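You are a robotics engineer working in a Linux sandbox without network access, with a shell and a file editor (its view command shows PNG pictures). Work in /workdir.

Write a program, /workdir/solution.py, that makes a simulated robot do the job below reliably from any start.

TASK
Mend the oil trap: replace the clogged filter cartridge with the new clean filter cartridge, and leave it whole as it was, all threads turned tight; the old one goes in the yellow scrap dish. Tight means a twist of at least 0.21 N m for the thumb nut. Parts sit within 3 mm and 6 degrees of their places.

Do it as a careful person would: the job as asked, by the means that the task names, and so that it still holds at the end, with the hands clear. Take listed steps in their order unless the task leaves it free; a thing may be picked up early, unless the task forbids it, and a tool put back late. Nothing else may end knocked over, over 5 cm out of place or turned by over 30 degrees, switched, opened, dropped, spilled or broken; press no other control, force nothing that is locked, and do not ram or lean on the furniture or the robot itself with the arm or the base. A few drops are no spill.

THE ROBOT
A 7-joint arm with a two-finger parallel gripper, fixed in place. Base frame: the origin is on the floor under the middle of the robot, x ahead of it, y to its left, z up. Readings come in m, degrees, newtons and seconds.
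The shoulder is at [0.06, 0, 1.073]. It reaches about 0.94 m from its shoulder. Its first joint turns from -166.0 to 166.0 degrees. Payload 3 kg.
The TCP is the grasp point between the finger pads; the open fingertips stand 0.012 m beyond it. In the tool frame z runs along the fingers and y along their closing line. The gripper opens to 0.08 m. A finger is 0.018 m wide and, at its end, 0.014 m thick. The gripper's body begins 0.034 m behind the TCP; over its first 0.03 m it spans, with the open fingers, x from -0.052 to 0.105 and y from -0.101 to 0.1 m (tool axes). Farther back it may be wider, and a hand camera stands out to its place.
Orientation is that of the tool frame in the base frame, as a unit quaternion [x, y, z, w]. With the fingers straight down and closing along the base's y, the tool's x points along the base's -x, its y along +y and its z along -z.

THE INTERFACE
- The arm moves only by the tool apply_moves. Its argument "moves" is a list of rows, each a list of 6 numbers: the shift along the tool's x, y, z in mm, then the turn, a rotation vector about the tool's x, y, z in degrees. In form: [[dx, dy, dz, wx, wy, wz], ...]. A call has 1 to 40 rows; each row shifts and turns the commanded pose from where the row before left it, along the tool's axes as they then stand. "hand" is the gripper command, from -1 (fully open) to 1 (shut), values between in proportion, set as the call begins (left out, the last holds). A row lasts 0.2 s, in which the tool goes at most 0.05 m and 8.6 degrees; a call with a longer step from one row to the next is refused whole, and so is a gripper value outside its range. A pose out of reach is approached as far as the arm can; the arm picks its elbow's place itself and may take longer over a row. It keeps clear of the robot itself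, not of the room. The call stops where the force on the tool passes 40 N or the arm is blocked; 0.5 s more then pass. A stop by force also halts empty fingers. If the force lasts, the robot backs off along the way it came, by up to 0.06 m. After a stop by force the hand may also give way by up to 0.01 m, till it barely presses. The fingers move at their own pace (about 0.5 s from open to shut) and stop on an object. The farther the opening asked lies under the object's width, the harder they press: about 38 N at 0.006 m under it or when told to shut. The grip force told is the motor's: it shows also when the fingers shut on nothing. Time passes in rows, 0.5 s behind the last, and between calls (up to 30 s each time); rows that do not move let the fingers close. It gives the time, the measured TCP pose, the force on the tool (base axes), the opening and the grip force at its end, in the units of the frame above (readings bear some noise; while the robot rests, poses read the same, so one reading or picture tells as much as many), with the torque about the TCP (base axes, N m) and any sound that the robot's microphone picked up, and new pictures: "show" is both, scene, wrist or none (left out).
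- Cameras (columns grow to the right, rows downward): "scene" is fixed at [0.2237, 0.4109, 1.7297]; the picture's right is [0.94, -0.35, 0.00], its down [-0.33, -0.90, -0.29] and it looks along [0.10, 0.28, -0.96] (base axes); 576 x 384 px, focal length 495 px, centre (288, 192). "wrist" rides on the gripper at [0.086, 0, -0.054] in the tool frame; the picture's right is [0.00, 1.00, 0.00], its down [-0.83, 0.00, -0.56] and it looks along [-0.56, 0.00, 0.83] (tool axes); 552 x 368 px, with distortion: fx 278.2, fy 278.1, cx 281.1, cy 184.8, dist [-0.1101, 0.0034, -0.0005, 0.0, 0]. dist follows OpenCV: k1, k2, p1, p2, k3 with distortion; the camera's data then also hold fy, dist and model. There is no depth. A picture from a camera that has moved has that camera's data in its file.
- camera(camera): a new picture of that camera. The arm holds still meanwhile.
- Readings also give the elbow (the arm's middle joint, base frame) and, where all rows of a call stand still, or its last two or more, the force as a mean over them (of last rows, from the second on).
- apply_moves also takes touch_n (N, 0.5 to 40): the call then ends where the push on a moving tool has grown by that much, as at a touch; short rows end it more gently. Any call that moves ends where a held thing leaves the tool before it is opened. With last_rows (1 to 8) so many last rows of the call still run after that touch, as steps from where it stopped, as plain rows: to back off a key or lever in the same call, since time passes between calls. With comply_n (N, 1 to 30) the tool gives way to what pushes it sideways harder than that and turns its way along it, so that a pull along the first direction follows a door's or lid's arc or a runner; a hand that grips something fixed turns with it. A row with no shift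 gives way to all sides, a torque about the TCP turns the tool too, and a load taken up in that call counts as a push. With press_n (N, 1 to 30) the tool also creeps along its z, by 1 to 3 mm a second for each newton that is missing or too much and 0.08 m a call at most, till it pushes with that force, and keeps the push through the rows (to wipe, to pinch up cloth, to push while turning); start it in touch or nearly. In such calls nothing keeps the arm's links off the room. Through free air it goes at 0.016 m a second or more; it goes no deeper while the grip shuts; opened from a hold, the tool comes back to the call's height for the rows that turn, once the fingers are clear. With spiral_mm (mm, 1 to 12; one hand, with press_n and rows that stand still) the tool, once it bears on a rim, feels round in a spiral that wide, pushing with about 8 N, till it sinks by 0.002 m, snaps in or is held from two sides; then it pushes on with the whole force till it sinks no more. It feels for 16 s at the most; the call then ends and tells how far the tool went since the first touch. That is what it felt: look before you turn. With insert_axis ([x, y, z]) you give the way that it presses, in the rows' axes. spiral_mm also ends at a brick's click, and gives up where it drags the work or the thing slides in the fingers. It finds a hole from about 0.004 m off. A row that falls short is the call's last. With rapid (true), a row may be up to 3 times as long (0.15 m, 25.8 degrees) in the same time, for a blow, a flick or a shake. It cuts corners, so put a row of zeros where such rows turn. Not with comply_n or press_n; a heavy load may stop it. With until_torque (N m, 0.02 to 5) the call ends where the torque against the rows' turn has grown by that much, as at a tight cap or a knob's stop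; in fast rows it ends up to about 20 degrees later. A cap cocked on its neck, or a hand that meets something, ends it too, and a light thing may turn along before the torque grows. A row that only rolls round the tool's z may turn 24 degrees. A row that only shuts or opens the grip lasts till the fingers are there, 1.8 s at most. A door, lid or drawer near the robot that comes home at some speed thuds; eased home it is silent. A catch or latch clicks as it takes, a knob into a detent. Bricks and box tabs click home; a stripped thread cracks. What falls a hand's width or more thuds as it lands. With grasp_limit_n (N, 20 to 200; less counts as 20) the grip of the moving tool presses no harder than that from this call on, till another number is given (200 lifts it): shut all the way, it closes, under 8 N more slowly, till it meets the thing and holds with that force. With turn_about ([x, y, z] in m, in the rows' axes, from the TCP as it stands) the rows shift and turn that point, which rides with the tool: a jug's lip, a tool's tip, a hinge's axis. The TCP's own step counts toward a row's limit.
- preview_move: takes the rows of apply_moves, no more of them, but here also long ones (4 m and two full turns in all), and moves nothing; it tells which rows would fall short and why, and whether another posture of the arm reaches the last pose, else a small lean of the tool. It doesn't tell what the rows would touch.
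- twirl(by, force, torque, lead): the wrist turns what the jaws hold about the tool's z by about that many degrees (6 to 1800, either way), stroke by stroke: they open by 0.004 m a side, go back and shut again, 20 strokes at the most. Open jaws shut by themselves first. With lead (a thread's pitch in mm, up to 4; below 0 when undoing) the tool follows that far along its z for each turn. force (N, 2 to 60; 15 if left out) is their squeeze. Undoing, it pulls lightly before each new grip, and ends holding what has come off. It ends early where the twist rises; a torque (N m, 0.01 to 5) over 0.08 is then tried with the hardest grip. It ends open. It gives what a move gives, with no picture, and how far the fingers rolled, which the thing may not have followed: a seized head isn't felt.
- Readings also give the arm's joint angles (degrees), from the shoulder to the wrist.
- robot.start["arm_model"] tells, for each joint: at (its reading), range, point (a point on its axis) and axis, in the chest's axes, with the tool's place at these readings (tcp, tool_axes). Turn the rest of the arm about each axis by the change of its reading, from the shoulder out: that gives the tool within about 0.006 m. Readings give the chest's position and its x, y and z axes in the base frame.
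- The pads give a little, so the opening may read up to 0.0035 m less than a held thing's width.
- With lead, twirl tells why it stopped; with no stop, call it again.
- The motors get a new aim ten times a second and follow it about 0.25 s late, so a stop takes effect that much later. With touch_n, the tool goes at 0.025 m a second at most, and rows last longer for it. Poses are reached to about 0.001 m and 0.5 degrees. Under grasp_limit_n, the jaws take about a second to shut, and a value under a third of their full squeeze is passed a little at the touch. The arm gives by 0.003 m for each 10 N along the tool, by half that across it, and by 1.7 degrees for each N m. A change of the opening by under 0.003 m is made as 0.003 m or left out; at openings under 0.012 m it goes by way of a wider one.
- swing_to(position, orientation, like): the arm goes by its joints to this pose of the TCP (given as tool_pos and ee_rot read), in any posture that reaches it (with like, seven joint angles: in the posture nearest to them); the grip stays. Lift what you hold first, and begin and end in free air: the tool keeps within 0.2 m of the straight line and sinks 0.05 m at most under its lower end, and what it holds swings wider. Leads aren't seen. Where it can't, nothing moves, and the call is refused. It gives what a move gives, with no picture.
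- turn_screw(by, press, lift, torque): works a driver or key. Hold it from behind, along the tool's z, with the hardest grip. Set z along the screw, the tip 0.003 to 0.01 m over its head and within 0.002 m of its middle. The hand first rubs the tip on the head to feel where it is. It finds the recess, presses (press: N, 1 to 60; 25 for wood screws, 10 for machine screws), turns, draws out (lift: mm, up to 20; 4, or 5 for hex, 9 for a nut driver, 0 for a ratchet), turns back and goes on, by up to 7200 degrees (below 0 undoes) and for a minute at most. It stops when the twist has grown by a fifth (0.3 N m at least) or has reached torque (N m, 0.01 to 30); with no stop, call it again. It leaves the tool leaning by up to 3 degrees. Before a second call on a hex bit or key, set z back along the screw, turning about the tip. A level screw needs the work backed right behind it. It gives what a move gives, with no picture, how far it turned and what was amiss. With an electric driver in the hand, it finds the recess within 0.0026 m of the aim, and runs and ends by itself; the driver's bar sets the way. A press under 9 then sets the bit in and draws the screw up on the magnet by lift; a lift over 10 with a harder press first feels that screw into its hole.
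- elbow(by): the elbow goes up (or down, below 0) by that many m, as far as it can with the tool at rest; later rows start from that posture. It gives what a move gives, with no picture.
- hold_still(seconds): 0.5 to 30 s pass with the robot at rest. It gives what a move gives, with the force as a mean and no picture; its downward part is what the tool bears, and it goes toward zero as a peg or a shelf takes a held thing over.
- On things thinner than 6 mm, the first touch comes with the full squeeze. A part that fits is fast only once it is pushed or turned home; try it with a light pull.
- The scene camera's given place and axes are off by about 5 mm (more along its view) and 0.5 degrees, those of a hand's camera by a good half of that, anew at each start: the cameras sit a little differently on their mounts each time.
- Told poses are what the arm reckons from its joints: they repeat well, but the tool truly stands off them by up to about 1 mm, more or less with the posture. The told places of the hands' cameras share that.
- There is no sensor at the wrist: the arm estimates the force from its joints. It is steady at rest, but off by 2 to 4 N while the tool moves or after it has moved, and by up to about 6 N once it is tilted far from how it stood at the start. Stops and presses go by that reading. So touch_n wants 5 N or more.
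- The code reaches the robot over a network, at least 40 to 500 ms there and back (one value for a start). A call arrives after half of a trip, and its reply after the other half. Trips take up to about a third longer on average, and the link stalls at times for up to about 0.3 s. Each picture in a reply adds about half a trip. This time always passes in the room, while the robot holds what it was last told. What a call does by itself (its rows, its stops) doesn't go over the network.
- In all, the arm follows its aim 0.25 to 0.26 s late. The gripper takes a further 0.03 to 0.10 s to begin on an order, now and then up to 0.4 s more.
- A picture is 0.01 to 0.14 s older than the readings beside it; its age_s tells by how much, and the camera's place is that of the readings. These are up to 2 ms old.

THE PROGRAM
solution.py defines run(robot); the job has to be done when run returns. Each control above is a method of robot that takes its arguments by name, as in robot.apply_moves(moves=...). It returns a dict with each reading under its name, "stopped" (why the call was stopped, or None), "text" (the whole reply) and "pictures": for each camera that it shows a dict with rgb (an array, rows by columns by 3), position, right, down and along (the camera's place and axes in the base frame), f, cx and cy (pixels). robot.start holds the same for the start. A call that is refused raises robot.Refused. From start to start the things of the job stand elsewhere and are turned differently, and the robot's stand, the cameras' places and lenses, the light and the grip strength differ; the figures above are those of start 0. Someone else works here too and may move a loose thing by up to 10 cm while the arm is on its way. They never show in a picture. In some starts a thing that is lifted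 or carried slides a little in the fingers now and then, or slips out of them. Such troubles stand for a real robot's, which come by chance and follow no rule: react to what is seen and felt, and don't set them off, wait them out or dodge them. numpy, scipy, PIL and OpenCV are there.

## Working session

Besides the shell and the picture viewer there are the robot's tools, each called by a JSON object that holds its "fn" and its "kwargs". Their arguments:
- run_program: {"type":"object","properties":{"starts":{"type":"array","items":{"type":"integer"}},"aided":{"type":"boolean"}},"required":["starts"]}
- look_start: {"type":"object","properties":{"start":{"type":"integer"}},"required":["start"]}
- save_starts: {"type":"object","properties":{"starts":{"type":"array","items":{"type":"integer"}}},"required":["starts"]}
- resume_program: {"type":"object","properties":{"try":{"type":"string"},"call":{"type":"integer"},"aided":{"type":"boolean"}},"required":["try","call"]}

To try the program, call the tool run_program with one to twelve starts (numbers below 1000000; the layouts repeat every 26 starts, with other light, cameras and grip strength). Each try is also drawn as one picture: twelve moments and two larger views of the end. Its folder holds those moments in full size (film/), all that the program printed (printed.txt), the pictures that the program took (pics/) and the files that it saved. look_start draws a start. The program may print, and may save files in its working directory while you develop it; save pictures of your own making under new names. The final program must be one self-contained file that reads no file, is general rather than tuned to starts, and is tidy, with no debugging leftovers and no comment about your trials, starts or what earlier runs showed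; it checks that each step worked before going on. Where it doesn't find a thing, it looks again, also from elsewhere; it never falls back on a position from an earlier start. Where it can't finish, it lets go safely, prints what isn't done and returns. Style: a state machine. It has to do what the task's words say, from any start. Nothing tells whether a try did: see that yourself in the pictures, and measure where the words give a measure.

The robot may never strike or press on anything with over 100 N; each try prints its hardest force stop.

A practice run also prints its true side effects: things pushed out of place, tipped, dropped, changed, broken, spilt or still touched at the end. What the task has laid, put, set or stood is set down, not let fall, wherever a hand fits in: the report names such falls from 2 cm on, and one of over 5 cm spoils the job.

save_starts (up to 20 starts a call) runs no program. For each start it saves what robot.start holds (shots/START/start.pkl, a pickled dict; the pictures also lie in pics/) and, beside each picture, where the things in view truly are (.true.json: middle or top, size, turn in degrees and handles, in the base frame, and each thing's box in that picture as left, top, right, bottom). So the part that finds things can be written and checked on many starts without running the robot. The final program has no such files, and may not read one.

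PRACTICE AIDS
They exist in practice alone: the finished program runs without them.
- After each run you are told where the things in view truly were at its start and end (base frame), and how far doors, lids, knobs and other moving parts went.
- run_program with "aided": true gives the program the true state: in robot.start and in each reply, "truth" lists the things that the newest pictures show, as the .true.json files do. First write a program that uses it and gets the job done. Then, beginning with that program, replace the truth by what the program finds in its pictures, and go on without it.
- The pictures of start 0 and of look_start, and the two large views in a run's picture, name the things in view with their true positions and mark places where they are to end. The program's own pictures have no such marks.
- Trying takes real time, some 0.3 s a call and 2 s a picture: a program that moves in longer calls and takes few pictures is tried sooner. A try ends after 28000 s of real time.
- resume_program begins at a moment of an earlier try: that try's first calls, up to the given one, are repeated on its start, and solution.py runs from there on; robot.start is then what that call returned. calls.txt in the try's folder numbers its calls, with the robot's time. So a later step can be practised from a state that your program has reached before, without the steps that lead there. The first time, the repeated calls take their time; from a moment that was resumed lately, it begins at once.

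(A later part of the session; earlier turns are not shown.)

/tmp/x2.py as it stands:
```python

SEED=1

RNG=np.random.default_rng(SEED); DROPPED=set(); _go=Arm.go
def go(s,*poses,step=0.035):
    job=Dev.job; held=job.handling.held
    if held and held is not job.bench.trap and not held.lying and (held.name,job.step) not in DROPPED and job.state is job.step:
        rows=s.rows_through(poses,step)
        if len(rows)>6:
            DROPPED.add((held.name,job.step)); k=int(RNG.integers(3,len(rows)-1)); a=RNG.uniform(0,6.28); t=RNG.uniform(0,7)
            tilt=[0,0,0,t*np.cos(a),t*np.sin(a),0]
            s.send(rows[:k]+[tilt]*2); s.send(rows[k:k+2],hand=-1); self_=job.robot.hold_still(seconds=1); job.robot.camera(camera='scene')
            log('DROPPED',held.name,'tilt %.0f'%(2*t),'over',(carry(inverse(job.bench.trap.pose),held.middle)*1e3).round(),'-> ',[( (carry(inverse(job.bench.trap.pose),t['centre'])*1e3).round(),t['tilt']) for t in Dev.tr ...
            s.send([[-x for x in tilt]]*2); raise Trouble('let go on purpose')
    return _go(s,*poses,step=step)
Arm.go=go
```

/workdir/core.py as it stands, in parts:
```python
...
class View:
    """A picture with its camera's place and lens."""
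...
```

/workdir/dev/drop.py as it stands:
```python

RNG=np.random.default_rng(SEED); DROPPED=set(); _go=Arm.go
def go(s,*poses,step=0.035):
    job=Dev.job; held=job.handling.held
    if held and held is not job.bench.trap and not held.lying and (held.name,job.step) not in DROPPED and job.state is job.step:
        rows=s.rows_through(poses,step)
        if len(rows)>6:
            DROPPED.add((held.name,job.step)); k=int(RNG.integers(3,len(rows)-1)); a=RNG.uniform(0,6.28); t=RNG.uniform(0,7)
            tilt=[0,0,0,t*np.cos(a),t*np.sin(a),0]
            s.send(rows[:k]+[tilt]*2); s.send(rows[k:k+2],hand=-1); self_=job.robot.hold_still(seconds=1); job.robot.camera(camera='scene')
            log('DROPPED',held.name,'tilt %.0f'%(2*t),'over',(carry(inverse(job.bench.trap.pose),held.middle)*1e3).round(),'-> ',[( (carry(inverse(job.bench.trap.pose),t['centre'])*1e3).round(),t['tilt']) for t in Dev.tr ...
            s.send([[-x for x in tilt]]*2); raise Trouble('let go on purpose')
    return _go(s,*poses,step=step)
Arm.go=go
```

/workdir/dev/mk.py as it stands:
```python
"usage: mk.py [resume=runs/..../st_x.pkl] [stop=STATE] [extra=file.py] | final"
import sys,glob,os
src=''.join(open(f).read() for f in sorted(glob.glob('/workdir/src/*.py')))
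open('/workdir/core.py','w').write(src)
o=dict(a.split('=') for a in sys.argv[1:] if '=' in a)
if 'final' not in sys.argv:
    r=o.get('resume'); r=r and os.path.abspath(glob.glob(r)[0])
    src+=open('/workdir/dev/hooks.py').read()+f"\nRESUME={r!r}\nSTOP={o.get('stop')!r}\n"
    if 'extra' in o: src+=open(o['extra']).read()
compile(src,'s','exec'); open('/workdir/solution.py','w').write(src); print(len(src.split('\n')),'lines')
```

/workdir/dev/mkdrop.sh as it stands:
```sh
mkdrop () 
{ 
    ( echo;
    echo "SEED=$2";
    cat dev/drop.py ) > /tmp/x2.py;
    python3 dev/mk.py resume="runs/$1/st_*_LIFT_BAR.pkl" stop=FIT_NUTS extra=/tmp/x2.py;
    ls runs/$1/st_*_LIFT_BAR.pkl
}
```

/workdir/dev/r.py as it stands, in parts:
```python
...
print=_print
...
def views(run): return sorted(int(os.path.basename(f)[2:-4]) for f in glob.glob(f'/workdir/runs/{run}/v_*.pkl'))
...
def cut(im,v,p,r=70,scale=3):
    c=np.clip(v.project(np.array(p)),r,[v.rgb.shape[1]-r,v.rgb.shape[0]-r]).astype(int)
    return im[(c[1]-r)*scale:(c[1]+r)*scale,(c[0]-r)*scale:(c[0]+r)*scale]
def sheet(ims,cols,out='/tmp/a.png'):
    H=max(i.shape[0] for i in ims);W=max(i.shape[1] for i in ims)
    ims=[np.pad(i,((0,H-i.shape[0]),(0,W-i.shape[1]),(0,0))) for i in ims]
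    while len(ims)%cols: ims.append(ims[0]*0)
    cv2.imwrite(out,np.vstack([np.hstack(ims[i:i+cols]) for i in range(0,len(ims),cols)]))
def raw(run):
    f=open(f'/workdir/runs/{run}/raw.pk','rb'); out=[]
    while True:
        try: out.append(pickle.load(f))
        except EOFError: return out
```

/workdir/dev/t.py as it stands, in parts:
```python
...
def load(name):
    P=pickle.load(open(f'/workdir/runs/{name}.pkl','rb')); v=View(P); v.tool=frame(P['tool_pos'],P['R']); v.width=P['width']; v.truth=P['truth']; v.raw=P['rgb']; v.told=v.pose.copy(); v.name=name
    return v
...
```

{"fn": "resume_program", "kwargs": {"try": "041_start25", "call": 118, "aided": true}}

```text
start 25: the program ran to its end; ended at 449 s after 101 calls; force stops 0; side effects: trap worn was dropped, not set down; picture: runs/046_start25/film.png
truly, at the start (base frame, m): oil trap base middle [0.261, 0.606, 0.787], turned 34.0 degrees; clean filter cartridge middle [0.488, 0.582, 0.753], turned -1.0 degrees; trap bowl middle [0.261, 0.606, 0.788], turned 34.0 degrees; clamp bar middle [0.261, 0.606, 0.827], turned 34.0 degrees; thumb nut middle [0.214, 0.575, 0.84], turned 34.0 degrees; thumb nut middle [0.308, 0.637, 0.84], turned 34.0 degrees; clogged filter cartridge middle [0.261, 0.606, 0.78], turned 34.0 degrees; yellow scrap dish top [0.061, 0.729, 0.732], turned 1.0 degrees
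truly, at the end (base frame, m): oil trap base middle [0.262, 0.606, 0.787], turned 33.0 degrees; clean filter cartridge middle [0.488, 0.582, 0.753], turned -1.0 degrees; trap bowl middle [0.162, 0.862, 0.749], turned -92.0 degrees; clamp bar middle [0.219, 0.687, 0.734], turned 54.0 degrees; thumb nut middle [0.352, 0.53, 0.735], turned 169.0 degrees; thumb nut middle [0.034, 0.519, 0.735], turned -63.0 degrees; clogged filter cartridge middle [-0.039, 0.839, 0.739], turned 65.0 degrees; yellow scrap dish top [0.059, 0.729, 0.732], turned 0.0 degrees; scrap dish middle [0.059, 0.729, 0.74], turned 0.0 degrees; purple face towel middle [-0.176, 0.75, 0.743], its own corners [[-0.254, 0.678, 0.728], [-0.097, 0.672, 0.739], [-0.105, 0.814, 0.753], [-0.232, 0.766, 0.763]], 29% lying open; white towel dish middle [-0.175, 0.75, 0.74], turned 0.0 degrees; parts board middle [0.252, 0.651, 0.727], turned 1.0 degrees
Trying to take off the clamp bar: let go on purpose.
Trying to take off the bowl: let go on purpose.
Trying to take off the bowl: the bowl is not to be found.
Trying to put the clogged cartridge in the scrap dish: let go on purpose.
Trying to put the clogged cartridge in the scrap dish: the hand cannot get at the clogged cartridge.
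Trying to put the clogged cartridge in the scrap dish: the hand cannot get at the clogged cartridge.
Trying to put the clogged cartridge in the scrap dish: the hand cannot get at the clogged cartridge.
Trying to put the clogged cartridge in the scrap dish: the hand cannot get at the clogged cartridge.
Not done: put the clogged cartridge in the scrap dish; fit the clean cartridge; fit the bowl; fit the clamp bar; screw on the thumb nuts; tighten the thumb nuts; put the trap back; check the work.
calls 219 sim 449s real 223s cpu 45s
```

```bash
cd /workdir && grep -h "DROPPED\|PRINT\|seek\|=====" runs/046_*/log.txt | grep -v "RECOVER\|on purpose" | sed 's/array//g' | cut -c1-170 | head -50
```

```text
[118 0] ===== LIFT_BAR
[129 269] DROPPED clamp bar tilt 2 over [ 26.  93. 144.] ->  [(([ 9., 91.,  6.]), 0)]
[134 274] seek clamp bar err [-0.4  0.5  0. ] tilt 0.0/0 dyaw -0.2 (0.2s)
[135 276] ===== LIFT_BAR
[135 276] ===== LIFT_BOWL
[146 296] DROPPED bowl tilt 4 over [-93.  43. 173.] ->  [(([ 57., 269.,  21.]), 90)]
[177 365] PRINT Trying to take off the bowl: the bowl is not to be found.
[178 369] ===== LIFT_BOWL
[178 369] ===== SCRAP_CLOGGED
[189 389] DROPPED clogged cartridge tilt 6 over [-86. 183. 171.] ->  [(([-125.,  360.,   11.]), 90)]
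[213 440] seek clogged cartridge err [-0.1 -0.7 -0.1] tilt 90.0/90 (14.7s)
[214 443] ===== SCRAP_CLOGGED
[214 443] PRINT Trying to put the clogged cartridge in the scrap dish: the hand cannot get at the clogged cartridge.
[215 444] ===== SCRAP_CLOGGED
[215 444] PRINT Trying to put the clogged cartridge in the scrap dish: the hand cannot get at the clogged cartridge.
[216 446] ===== SCRAP_CLOGGED
[216 446] PRINT Trying to put the clogged cartridge in the scrap dish: the hand cannot get at the clogged cartridge.
[217 447] ===== SCRAP_CLOGGED
[217 447] PRINT Trying to put the clogged cartridge in the scrap dish: the hand cannot get at the clogged cartridge.
[217 447] ===== GIVE_UP
[219 449] PRINT Not done: put the clogged cartridge in the scrap dish; fit the clean cartridge; fit the bowl; fit the clamp bar; screw on the thumb nuts; tighten the thum
[219 449] PRINT calls 219 sim 449s real 223s cpu 45s
```

```bash
cd /workdir; sed -i 's/k=int(RNG.integers(3,len(rows)-1))/k=int(RNG.integers(2,5))/; s/s.send(rows\[k:k+2\],hand=-1)/s.send([STILL],hand=-1)/; s/t=RNG.uniform(0,7)/t=RNG.uniform(1,6)/' dev/drop.py; . dev/mkdrop.sh; mkdrop 041_start25 2
```

```text
2035 lines
runs/041_start25/st_118_LIFT_BAR.pkl
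```

{"fn": "resume_program", "kwargs": {"try": "041_start25", "call": 118, "aided": true}}

```text
start 25: the program ran to its end; ended at 353 s after 58 calls; force stops 0; side effects: none; picture: runs/047_start25/film.png
truly, at the start (base frame, m): oil trap base middle [0.261, 0.606, 0.787], turned 34.0 degrees; clean filter cartridge middle [0.488, 0.582, 0.753], turned -1.0 degrees; trap bowl middle [0.261, 0.606, 0.788], turned 34.0 degrees; clamp bar middle [0.261, 0.606, 0.827], turned 34.0 degrees; thumb nut middle [0.214, 0.575, 0.84], turned 34.0 degrees; thumb nut middle [0.308, 0.637, 0.84], turned 34.0 degrees; clogged filter cartridge middle [0.261, 0.606, 0.78], turned 34.0 degrees; yellow scrap dish top [0.061, 0.729, 0.732], turned 1.0 degrees
truly, at the end (base frame, m): oil trap base middle [0.262, 0.606, 0.787], turned 33.0 degrees; clean filter cartridge middle [0.488, 0.582, 0.753], turned -1.0 degrees; trap bowl middle [0.269, 0.622, 0.81], turned 26.0 degrees; clamp bar middle [0.175, 0.755, 0.734], turned 39.0 degrees; thumb nut middle [0.352, 0.53, 0.735], turned 169.0 degrees; thumb nut middle [0.034, 0.519, 0.735], turned -63.0 degrees; clogged filter cartridge middle [0.262, 0.608, 0.781], turned 32.0 degrees; yellow scrap dish top [0.058, 0.729, 0.732], turned 0.0 degrees; parts board middle [0.252, 0.651, 0.727], turned 1.0 degrees; scrap dish middle [0.058, 0.729, 0.74], turned 0.0 degrees; oil trap leaflet middle [0.285, 0.973, 0.853], turned -3.0 degrees; yellow toner plug middle [0.584, 0.692, 0.726], turned -180.0 degrees
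Trying to take off the clamp bar: let go on purpose.
Trying to take off the bowl: let go on purpose.
Trying to take off the bowl: something is in the way of the hand.
Trying to take off the bowl: something is in the way of the hand.
Trying to take off the bowl: something is in the way of the hand.
Trying to take off the bowl: something is in the way of the hand.
Not done: take off the bowl; put the clogged cartridge in the scrap dish; fit the clean cartridge; fit the bowl; fit the clamp bar; screw on the thumb nuts; tighten the thumb nuts; put the trap back; check the work.
calls 176 sim 353s real 108s cpu 8s
```

```bash
cd /workdir && grep -h "DROPPED\|seek\|=====" runs/047_*/log.txt | grep -v "RECOVER\|on purpose" | sed 's/array//g' | cut -c1-150 | head -40
```

```text
[118 0] ===== LIFT_BAR
[129 269] DROPPED clamp bar tilt 10 over [  7.  32. 146.] ->  [(([  9., 172.,   6.]), 180)]
[134 274] seek clamp bar err [-0.  -0.1  0. ] tilt 0.0/180 dyaw -0.0 (0.8s)
[135 277] ===== LIFT_BAR
[135 277] ===== LIFT_BOWL
[146 296] DROPPED bowl tilt 8 over [  2.  -0. 145.] ->  [(([14.,  9., 82.]), 35)]
[151 301] ===== LIFT_BOWL
[157 315] ===== LIFT_BOWL
[163 326] ===== LIFT_BOWL
[169 336] ===== LIFT_BOWL
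[174 344] ===== GIVE_UP
```

```bash
cd /workdir; cat > /tmp/s7.py <<'E'
exec(open('/workdir/dev/r.py').read())
run='047_start25'; fs=sorted(glob.glob(f'/workdir/runs/{run}/pics/*wrist.json'),key=lambda f:int(os.path.basename(f).split('_')[0]))
def V(f):
    P=json.load(open(f)); P['rgb']=cv2.imread(f[:-4]+'png')[:,:,::-1]; v=View(P); v.raw=P['rgb']; return v
print(len(fs),views(run)); fs=fs[-len(views(run)):]
ims=[]
for k,c,r in ((0,(0.262,0.606,0.83),100),(1,(0.175,0.755,0.734),50),(3,(0.269,0.622,0.81),100),(4,(0.269,0.622,0.81),100)):
    v=V(fs[k]); ims.append(cv2.resize(cut(v.raw[:,:,::-1],v,c,r,1),(270,270),interpolation=cv2.INTER_CUBIC))
sheet(ims,4)
E
python3 /tmp/s7.py
```

```text
9 [121, 134, 138, 150, 154, 160, 166, 172]
```

View /tmp/a.png

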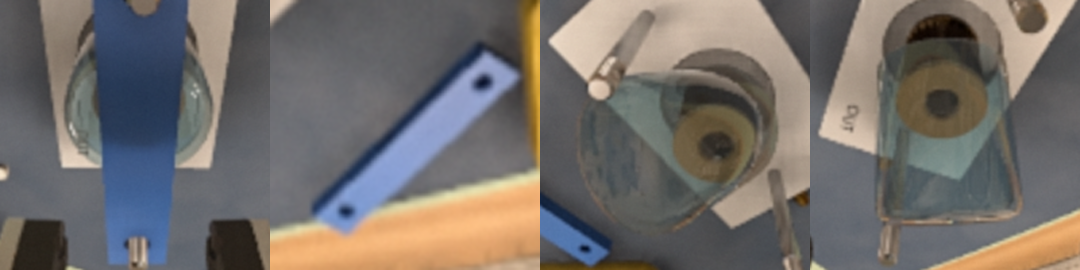

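```bash
cd /workdir && ls && wc -l src/*.py && python3 dev/mk.py && wc -l solution.py && cat dev/mk.py
```

```text
core.py
dev
pics
runs
shots
solution.py
src
start0
  192 src/a_geom.py
  146 src/b_parts.py
  164 src/c_view.py
   67 src/d_find.py
  182 src/e_arm.py
  291 src/f_bench.py
  216 src/g_eyes.py
  296 src/h_hand.py
  116 src/i_nuts.py
  227 src/j_job.py
 1897 total
2019 lines
2018 solution.py
"usage: mk.py [resume=runs/..../st_x.pkl] [stop=STATE] [extra=file.py] | final"
import sys,glob,os
src=''.join(open(f).read() for f in sorted(glob.glob('/workdir/src/*.py')))
open('/workdir/core.py','w').write(src)
o=dict(a.split('=') for a in sys.argv[1:] if '=' in a)
if 'final' not in sys.argv:
    r=o.get('resume'); r=r and os.path.abspath(glob.glob(r)[0])
    src+=open('/workdir/dev/hooks.py').read()+f"\nRESUME={r!r}\nSTOP={o.get('stop')!r}\n"
    if 'extra' in o: src+=open(o['extra']).read()
compile(src,'s','exec'); open('/workdir/solution.py','w').write(src); print(len(src.split('\n')),'lines')
```

```bash
cd /workdir && cat src/j_job.py
```

```text
# ------------------------------------------------------------------- the job

STUD_REACH = 0.797  # the upright hand can turn a nut up to this far from the shoulder
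ATTEMPTS = 5  # at each step


class State(Enum):
    SURVEY = "find the things"
    CALIBRATE = "measure the trap"
    READY_CARTRIDGE = "stand the clean cartridge within reach"
    BRING_TRAP_NEAR = "bring the trap within reach"
    UNDO_NUTS = "take off the thumb nuts"
    LIFT_BAR = "take off the clamp bar"
    LIFT_BOWL = "take off the bowl"
    SCRAP_CLOGGED = "put the clogged cartridge in the scrap dish"
    FIT_CLEAN = "fit the clean cartridge"
    FIT_BOWL = "fit the bowl"
    FIT_BAR = "fit the clamp bar"
    FIT_NUTS = "screw on the thumb nuts"
    TIGHTEN = "tighten the thumb nuts"
    PUT_TRAP_BACK = "put the trap back"
    INSPECT = "check the work"
    RECOVER = "recover"
    GIVE_UP = "give up"
    DONE = "done"


STEPS = list(State)[:list(State).index(State.RECOVER)]


class Job:
    """The state machine. Each state has a method of its name, which gives the next state."""

    def __init__(self, robot):
        self.robot, self.handling = robot, Handling(robot)
        self.arm, self.bench, self.eyes = self.handling.arm, self.handling.bench, self.handling.eyes
        self.threads = Threads(self.handling)
        self.state = self.step = State.SURVEY
        self.failures = dict.fromkeys(STEPS, 0)
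        self.trap_in_scene = self.trap_home = None

    def advance(self):
        if self.state in STEPS:
            self.step = self.state
        try:
            self.state = getattr(self, self.state.name.lower())()
        except (Trouble, self.robot.Refused) as trouble:
            print(f"Trying to {self.step.value}: {trouble}.")
            self.failures[self.step] += 1
            self.state = State.RECOVER if self.failures[self.step] < ATTEMPTS else State.GIVE_UP

    def survey(self):
        bench, eyes = self.bench, self.eyes
        self.arm.note(self.robot.hold_still(seconds=0.5))
        self.arm.aim = self.arm.pose
        for aside in (0, -40, 40):
            if aside:
                self.handling.straighten(aside)
            view = eyes.view("scene")
            if bench.board.pose is not None or eyes.find_board(view):
                for thing in (bench.trap, bench.dish, bench.clean):
                    if thing.pose is None:
                        eyes.spot(view, thing, bench.board.middle, 0.4)
            if all(thing.pose is not None for thing in bench.things):
                break
        if bench.board.pose is None:
            raise Trouble("the board is not to be found")
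        self.trap_in_scene = bench.trap.pose
        return State.CALIBRATE

    def calibrate(self):
        trap, looks = self.bench.trap, []
        self.arm.fingers(FULL_OPENING)
        self.handling.straighten()
        if trap.pose is None:
            self.handling.seek(trap)
        for roll in (-60, 60, 175):
            self.handling.travel(drawn_in(frame((*trap.middle[:2], BOARD_TOP + 0.172),
                                                tool_axes(azimuth(trap.middle) + roll))))
            view = self.eyes.view()
            if not self.eyes.spot(view, trap):
                self.handling.seek(trap)
                raise Trouble("the trap is not where it was")
            looks.append((view, trap.pose))
        if not self.eyes.calibrate(looks):
            raise Trouble("the views of the trap do not agree")
        if self.trap_in_scene is not None and close_by(trap.pose, self.trap_in_scene, 0.025):
            self.eyes.align_scene((trap.pose - self.trap_in_scene)[:3, 3] * (1, 1, 0))
        self.trap_in_scene = None
        for thing in (self.bench.dish, self.bench.clean):
            if thing.pose is None:
                self.handling.seek(thing)
        return State.READY_CARTRIDGE

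    def ready_cartridge(self):
        for _ in range(4):
            if self.handling.held is None and self.bench.handy(self.bench.clean):
                return State.BRING_TRAP_NEAR
            self.handling.shift(self.bench.clean)
        raise Trouble("the clean cartridge does not come to stand")

    def bring_trap_near(self):
        bench = self.bench
        if self.trap_home is None:
            self.trap_home = bench.trap.pose
        if bench.stud_reach(bench.trap.pose) > STUD_REACH:
            self.handling.carry_trap(bench.trap_place())
        if bench.stud_reach(bench.trap.pose) > STUD_REACH:
            raise Trouble("a thumb nut is still out of reach")
        return State.UNDO_NUTS

    def undo_nuts(self):
        for nut in self.bench.nuts:
            if nut.holder is self.bench.trap:
                self.threads.undo(nut)
            if nut.holder is self.arm:
                self.handling.park(nut)
        return State.LIFT_BAR

    def take_off(self, part):
        if part.holder is not None:
            self.handling.pick(part)
            self.handling.park(part)

    def lift_bar(self):
        self.take_off(self.bench.bar)
        self.bench.bar.outlined = False
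        return State.LIFT_BOWL

    def lift_bowl(self):
        self.take_off(self.bench.bowl)
        return State.SCRAP_CLOGGED

    def scrapped(self):
        bench = self.bench
        return bench.clogged.holder is None and bench.inside(bench.dish, bench.clogged.middle) > 0.015

    def scrap_clogged(self):
        bench = self.bench
        if not self.scrapped():
            self.handling.fetch(bench.clogged, bench.dish_places)
            self.handling.set_down(bench.clogged, bench.dish_places, bench.dish)
        if not self.scrapped():
            raise Trouble("the clogged cartridge is not in the dish")
        return State.FIT_CLEAN

    def fit_clean(self):
        self.handling.seat(self.bench.clean, entry=0.018, push=20)
        return State.FIT_BOWL

    def fit_bowl(self):
        self.handling.seat(self.bench.bowl, entry=BLOCK_TOP - RECESS_FLOOR)
        return State.FIT_BAR

    def fit_bar(self):
        self.handling.seat(self.bench.bar, entry=STUD_TOP - BAR_SEAT)
        return State.FIT_NUTS

    def fit_nuts(self):
        for nut in self.bench.nuts[::-1]:
            self.handling.seat(nut, entry=STUD_TOP - NUT_SEAT, rest=THREAD_LENGTH)
            if height_of(nut) > 0.0005:
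                self.threads.run_down(nut, 0.00025)
        return State.TIGHTEN

    def tighten(self):
        for nut in self.bench.nuts:
            self.threads.tighten(nut, TIGHTENING_TORQUES)
        self.threads.tighten(self.bench.nuts[0], CHECKING_TORQUES)
        return State.PUT_TRAP_BACK

    def put_trap_back(self):
        trap = self.bench.trap
        if not close_by(trap.pose, self.trap_home, 0.01, 6) and self.bench.way_is_free(trap, self.trap_home):
            self.handling.carry_trap(self.trap_home)
        return State.INSPECT

    def inspect(self):
        bench, handling = self.bench, self.handling
        for thing in (bench.dish, bench.clogged):
            handling.seek(thing)
        if not self.scrapped():
            self.step = State.SCRAP_CLOGGED
            raise Trouble("the clogged cartridge is no longer in the dish")
        handling.seek(bench.trap)
        view = self.eyes.view()
        for part in (bench.bar, *bench.nuts):
            if not self.eyes.see_seated(view, part):
                raise Trouble(f"the {part.name} does not show in its place")
        print("The oil trap is mended, and the clogged cartridge is in the scrap dish.")
        return State.DONE

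    def recover(self):
        """Takes stock after a mishap, and goes back to the step that it came in."""
        handling, held = self.handling, self.handling.held
        self.arm.aim = self.arm.pose
        if held and not handling.grasps(held):
            handling.trace(held)
        elif held is self.bench.trap:
            handling.put_down_here(held)
        if self.arm.cramped:
            handling.straighten()
        handling.withdraw()
        return self.step

    def give_up(self):
        """Sets down what the hand holds, draws the hand back, and tells what is left to do."""
        handling, held = self.handling, self.handling.held
        self.arm.aim = self.arm.pose
        for set_down in [handling.shift] * 2 * (held is not self.bench.trap) + [handling.put_down_here]:
            with suppress(Trouble, self.robot.Refused):
                if handling.held and handling.grasps(held):
                    set_down(held)
        with suppress(self.robot.Refused):
            if not (handling.held and handling.grasps(held)):
                self.arm.fingers(max(self.arm.width, self.bench.nuts[0].opening))
            handling.withdraw(LOOKOUT_HEIGHT)
        print("Not done:", "; ".join(step.value for step in STEPS[STEPS.index(self.step):]) + ".")
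        return State.DONE


def run(robot):
    job = Job(robot)
    while job.state is not State.DONE:
        job.advance()
```

```bash
cd /workdir && cp -r src /tmp/src_048 && cat src/h_hand.py
```

```text
# -------------------------------------------------------------- the handling

CLEAR_HEIGHT = BOARD_TOP + 0.14  # what travels above this passes over everything on the board
LOOKOUT_HEIGHT = BOARD_TOP + 0.27
GUARD_FORCE, TOUCH_FORCE, RUBBING_FORCE, DRAGGING_FORCE = 11, 7, 10, 7
SPIRAL_RADIUS = 0.004
WIDTH_TOLERANCE, REST_TOLERANCE, HOME_TOLERANCE = 0.005, 0.005, 0.0025


class Handling:
    """Picks things up, sets them down and seats them; it looks before each of these and checks after it."""

    def __init__(self, robot):
        self.arm, self.bench = Arm(robot), Bench()
        self.eyes = Eyes(robot, self.arm, self.bench)

    @property
    def held(self):
        return next((thing for thing in self.bench.things if thing.holder is self.arm), None)

    def grasps(self, thing):
        return abs(self.arm.width - thing.width) < WIDTH_TOLERANCE

    def check_hold(self):
        if self.held and not self.grasps(self.held):
            raise Trouble(f"the {self.held.name} has slipped out of the fingers")

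    def hover(self, tool, height=CLEAR_HEIGHT):
        """The pose, raised where needed so that the hand and what it holds are above a height."""
        lowest = underside(hand_shape(FULL_OPENING), tool)
        if self.held:
            lowest = min(lowest, underside(self.held.shape, tool @ self.held.local))
        return raised(tool, max(0.0, height - lowest))

    def travel(self, goal):
        """Goes straight up until all is clear, and then to a pose that is just as clear."""
        clear = self.hover(self.arm.aim)
        self.arm.go(*[clear] * (not close_by(clear, self.arm.aim)), goal)
        self.check_hold()

    def withdraw(self, height=CLEAR_HEIGHT):
        """Goes straight up with care, from wherever the hand has come to be."""
        self.arm.aim = self.arm.pose
        self.arm.feel(self.hover(self.arm.aim, height), 2 * GUARD_FORCE)

    def straighten(self, aside=0):
        """Brings the arm into its plain posture, well above the things, pointing at the board or aside of it."""
        self.withdraw(LOOKOUT_HEIGHT)
        if close_by(self.hover(self.arm.pose, LOOKOUT_HEIGHT), self.arm.pose, 0.03):
            toward = self.arm if self.bench.board.pose is None else self.bench.board
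            self.arm.straighten(azimuth(toward.pose[:3, 3]) + aside)

    def descend(self, goal):
        """Moves over a pose, and comes straight down to it with care."""
        self.arm.go(raised(goal, self.arm.aim[2, 3] - goal[2, 3]))
        touched = self.arm.feel(goal, GUARD_FORCE)
        self.check_hold()
        if touched:
            raise Trouble("something is in the way of the hand")

    def lookout(self, point, roll):
        """A high pose of the tool from which the hand's camera sees all round a point."""
        axes = tool_axes(azimuth(point) + roll)
        return drawn_in(self.hover(frame(point + 0.09 * axes[:, 0], axes), LOOKOUT_HEIGHT))

    def look_down(self, thing, point, roll):
        self.travel(self.lookout(point, roll))
        return self.eyes.spot(self.eyes.view(), thing, point, 0.15)

    def seek(self, thing):
        """Looks for a thing from above, first where it was and then all over the board and round it. A doubtful
        sighting counts once a look from another side bears it out."""
        last = thing.pose
        views = [] if last is None else [(thing.middle, roll) for roll in (0, 110, -80)]
        tiles = carry(self.bench.board.pose, [(x, y, 0) for x in (0, 0.25, -0.25) for y in (-0.11, 0.08)])
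        for point, roll in views + [(point, 0) for point in tiles]:
            support = self.look_down(thing, point, roll)
            if support >= SURE and not thing.shape.glass:
                return
            if support:
                seen = thing.middle
                if self.look_down(thing, seen, 0 if roll else 110) and length(thing.middle - seen) < 0.01:
                    return
            thing.put(last)
        raise Trouble(f"the {thing.name} is not to be found")

    def reach_round(self, thing, grips):
        """Brings the open fingers round a thing, with the first of the grips; follows it if it has been moved."""
        sighted = thing.holder or thing
        self.arm.fingers(thing.opening)
        for _ in range(4):
            grip = next(iter(grips()), None)
            if grip is None:
                raise Trouble(f"the hand cannot get at the {thing.name}")
            self.travel(drawn_in(self.hover(grip)))
            if not self.eyes.spot(self.eyes.view(), sighted):
                self.seek(sighted)
            elif close_by(self.bench.grip_like(thing, grip), grip):
                grip = self.bench.grip_like(thing, grip)
                self.descend(grip)
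                if thing.holder is None and thing is not self.bench.trap and not thing.shape.glass:
                    self.eyes.spot(self.eyes.view(), thing, least=SURE)
                if close_by(self.bench.grip_like(thing, grip), grip, 0.005):
                    return
        raise Trouble(f"the {thing.name} does not stay where it is seen")

    def clasp(self, thing):
        """Shuts the fingers on a thing, which that brings between their middles."""
        self.arm.fingers(0, thing.squeeze)
        if not self.grasps(thing):
            self.arm.fingers(thing.opening)
            raise Trouble(f"the fingers have missed the {thing.name}")
        thing.put(thing.pose, self.arm)
        thing.local[1, 3] -= carry(thing.local, thing.shape.middle)[1]
        thing.fallen_at = None

    def pick(self, thing, grips=None):
        """Takes a thing up, unless it is in the hand already; a part is drawn off the trap with care."""
        if self.held is thing:
            return
        mounted = thing.holder is self.bench.trap
        self.reach_round(thing, grips or (lambda: self.bench.grips(thing)))
        self.clasp(thing)
        if mounted and self.arm.feel(raised(self.arm.aim, 0.03), GUARD_FORCE + 2):
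            raise Trouble(f"the {thing.name} does not come off")

    def line_up(self, thing, goals, target=None):
        """Carries a held thing over the first of the goals that it can be brought to, and sees it and the target
        in one picture. Gives the goal and the tool's pose for it."""
        for _ in range(4):
            ways = ((goal, tool) for goal in goals()
                    for tool in self.bench.holds(thing, thing.local, goal, roll_of(self.arm.pose))[:1])
            goal, tool = next(ways, (None, None))
            if goal is None:
                raise Trouble(f"the {thing.name} cannot be brought to its place as it is held")
            self.travel(drawn_in(self.hover(tool)))
            goal = self.aim_anew(thing, goal, target)
            if goal is None:
                self.seek(target)
            elif close_by(self.bench.hold_like(thing, goal, tool), tool):
                return goal, self.bench.hold_like(thing, goal, tool)
        raise Trouble(f"the {thing.name} cannot be lined up with its place")

    def aim_anew(self, thing, goal, target):
        """Sees how a thing is held, and gives the goal as the target now stands; None if that does not show."""
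        view = self.eyes.view()
        self.eyes.see_held(view, thing)
        if target is None:
            return goal
        local = inverse(target.pose) @ goal
        return target.pose @ local if self.eyes.spot(view, target) else None

    def lower(self, thing, goal, tool):
        """Lowers a held thing until it touches, or clearly below the goal; gives how far above the goal it is."""
        self.arm.go(raised(tool, self.arm.aim[2, 3] - tool[2, 3]))
        self.arm.feel(raised(tool, -0.009), TOUCH_FORCE, slow=0.017)
        self.check_hold()
        return (thing.pose - goal)[2, 3]

    def let_go(self, thing, pose, holder=None):
        """Opens the fingers, rises, and sees that the thing has stayed behind."""
        in_hand = thing.local
        self.arm.fingers(thing.opening)
        thing.put(pose, holder)
        self.travel(self.hover(self.arm.aim))
        view = self.eyes.view()
        if holder is None and self.eyes.spot(view, thing) \
                or holder and self.eyes.spot(view, holder) and self.eyes.see_seated(view, thing):
            return
        self.arm.fingers(0, thing.squeeze)
        if self.grasps(thing):
            thing.holder, thing.local = self.arm, in_hand
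            raise Trouble(f"the {thing.name} has stuck to a finger")
        self.arm.fingers(thing.opening)
        self.seek(holder or thing)

    def set_down(self, thing, goals, target=None):
        """Sets a held thing down at a goal; glass may touch early, having slid in the fingers unseen."""
        goal, tool = self.line_up(thing, goals, target)
        if not -REST_TOLERANCE < self.lower(thing, goal, tool) < REST_TOLERANCE + 0.015 * thing.shape.glass:
            self.bench.blocked.append((thing.shape, goal))
            raise Trouble(f"the {thing.name} does not come to rest at its place")
        self.let_go(thing, goal)

    def park(self, thing, lying=False):
        self.set_down(thing, lambda: self.bench.parking(thing, lying))

    def carry_trap(self, place):
        """Carries the whole trap by its bar straight to a place, just above the board."""
        arm, trap = self.arm, self.bench.trap
        self.pick(trap, lambda: (grip for grip in self.bench.grips(trap)
                                 if in_reach(place @ inverse(trap.pose) @ grip)))
        tool = place @ inverse(trap.pose) @ arm.pose
        arm.send(arm.rows_through([raised(arm.aim, 0.013), raised(tool, 0.013)], 0.008))
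        self.check_hold()
        arm.send(rows_between(arm.aim, raised(arm.aim, -0.013), 0.002))
        self.let_go(trap, upright(*trap.pose[:2, 3], place[2, 3], bearing(trap.pose[:3, 0])))

    def drag(self, thing):
        """Draws a thing that the fingers cannot get round into the open, pressing on it with one of their tips."""
        arm, start = self.arm, thing.pose
        touch, place = self.bench.way_out(thing)
        arm.fingers(FULL_OPENING)
        self.travel(drawn_in(self.hover(touch)))
        if self.eyes.spot(self.eyes.view(), thing) and close_by(thing.pose, start, 0.004, np.inf):
            touch = frame((thing.pose - start)[:3, 3]) @ touch
            self.descend(raised(touch, 0.008))
            if arm.feel(raised(touch, -0.005), TOUCH_FORCE, slow=0.013):
                arm.send(rows_between(arm.aim, frame((place - start)[:3, 3]) @ arm.aim, 0.004),
                         press_n=DRAGGING_FORCE, insert_axis=(-touch[2, :3]).tolist())
                thing.put(place)
            self.withdraw()
        if not self.eyes.spot(self.eyes.view(), thing):
            self.seek(thing)

    def shift(self, thing):
        """Moves a thing to a better place; a lying one is stood up there if the grip allows it."""
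        bench = self.bench
        if thing.holder is None and next(bench.grips(thing), None) is None:
            return self.drag(thing)
        self.pick(thing, lambda: thing.lying and bench.standing_grips(thing) or bench.grips(thing))
        self.park(thing, lying=thing.shape.round and next(bench.parking(thing), None) is None)

    def fetch(self, thing, goals):
        """Takes a thing with a grip that can bring it to one of the goals, if need be by way of free places."""
        def serves(held):
            return any(self.bench.holds(thing, held, goal) for goal in goals())

        def grips():
            return (grip for grip in self.bench.grips(thing) if serves(inverse(grip) @ thing.pose))

        for _ in range(4):
            if serves(thing.local) if self.held is thing else next(grips(), None) is not None:
                break
            self.shift(thing)
        self.pick(thing, grips)

    def trace(self, thing):
        """Finds a thing that has slipped out of the fingers: back on the trap, or lying about."""
        trap, last = self.bench.trap, thing.pose
        thing.put(upright(*thing.middle[:2], BOARD_TOP, bearing(last[:3, 0])))
        thing.fallen_at = None if thing is trap else thing.pose
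        self.arm.fingers(thing.opening)
        self.travel(self.hover(self.arm.aim))
        if thing.seat is not None and length((trap.pose @ thing.seat - last)[:2, 3]) < 0.03:
            view = self.eyes.view()
            if self.eyes.spot(view, trap) and self.eyes.see_fallen_in(view, thing):
                return
        self.seek(thing)

    def put_down_here(self, thing):
        """Lowers what the hand holds until something bears it, and lets go of it there."""
        depth = underside(thing.shape, thing.pose) - BOARD_TOP + 0.02
        if not self.arm.feel(raised(self.arm.aim, -depth), TOUCH_FORCE, slow=0.03):
            raise Trouble(f"nothing bears the {thing.name}")
        thing.put(thing.pose)
        self.arm.fingers(thing.opening)

    def rub_home(self, part, goal):
        """Presses a part that has met a rim, and rubs it round in a widening spiral; tells whether it sank home."""
        start, angles = self.arm.aim, np.arange(0, 1441, 36)
        path = [frame(SPIRAL_RADIUS * angle / angles[-1] * turn("z", angle)[:, 0]) @ start for angle in angles]
        rows = [row_between(*pair) for pair in zip(path, path[1:])]
        for first in range(0, len(rows), 4):
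            self.arm.send(rows[first:first + 4], press_n=RUBBING_FORCE, insert_axis=(-start[2, :3]).tolist())
            self.check_hold()
            if (part.pose - goal)[2, 3] < HOME_TOLERANCE:
                self.arm.send([STILL] * 2, press_n=RUBBING_FORCE / 2, insert_axis=(-start[2, :3]).tolist())
                return True
        return False

    def seat(self, part, entry, rest=0.0, push=0):
        """Puts a part on the trap. Above its seat, it first meets the trap at entry and comes to lie at rest."""
        trap = self.bench.trap

        def goals():
            return [raised(trap.pose @ part.seat, rest)]

        if part.holder is trap and not part.fallen:
            return
        self.fetch(part, goals)
        goal, tool = self.line_up(part, goals, trap)
        self.descend(raised(tool, entry - rest + 0.01))
        goal = self.aim_anew(part, goal, trap)
        if goal is None or not close_by(self.bench.hold_like(part, goal, tool), tool):
            raise Trouble(f"the {part.name} is no longer over its seat")
        height = self.lower(part, goal, self.bench.hold_like(part, goal, tool))
        if height < -REST_TOLERANCE or height > HOME_TOLERANCE and not self.rub_home(part, goal):
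            self.withdraw()
            self.park(part)
            raise Trouble(f"the {part.name} has not gone home, and is to be gripped afresh")
        if push:
            self.arm.feel(raised(self.arm.aim, -0.012), push - TOUCH_FORCE, slow=0.012)
        self.let_go(part, goal, trap)
```

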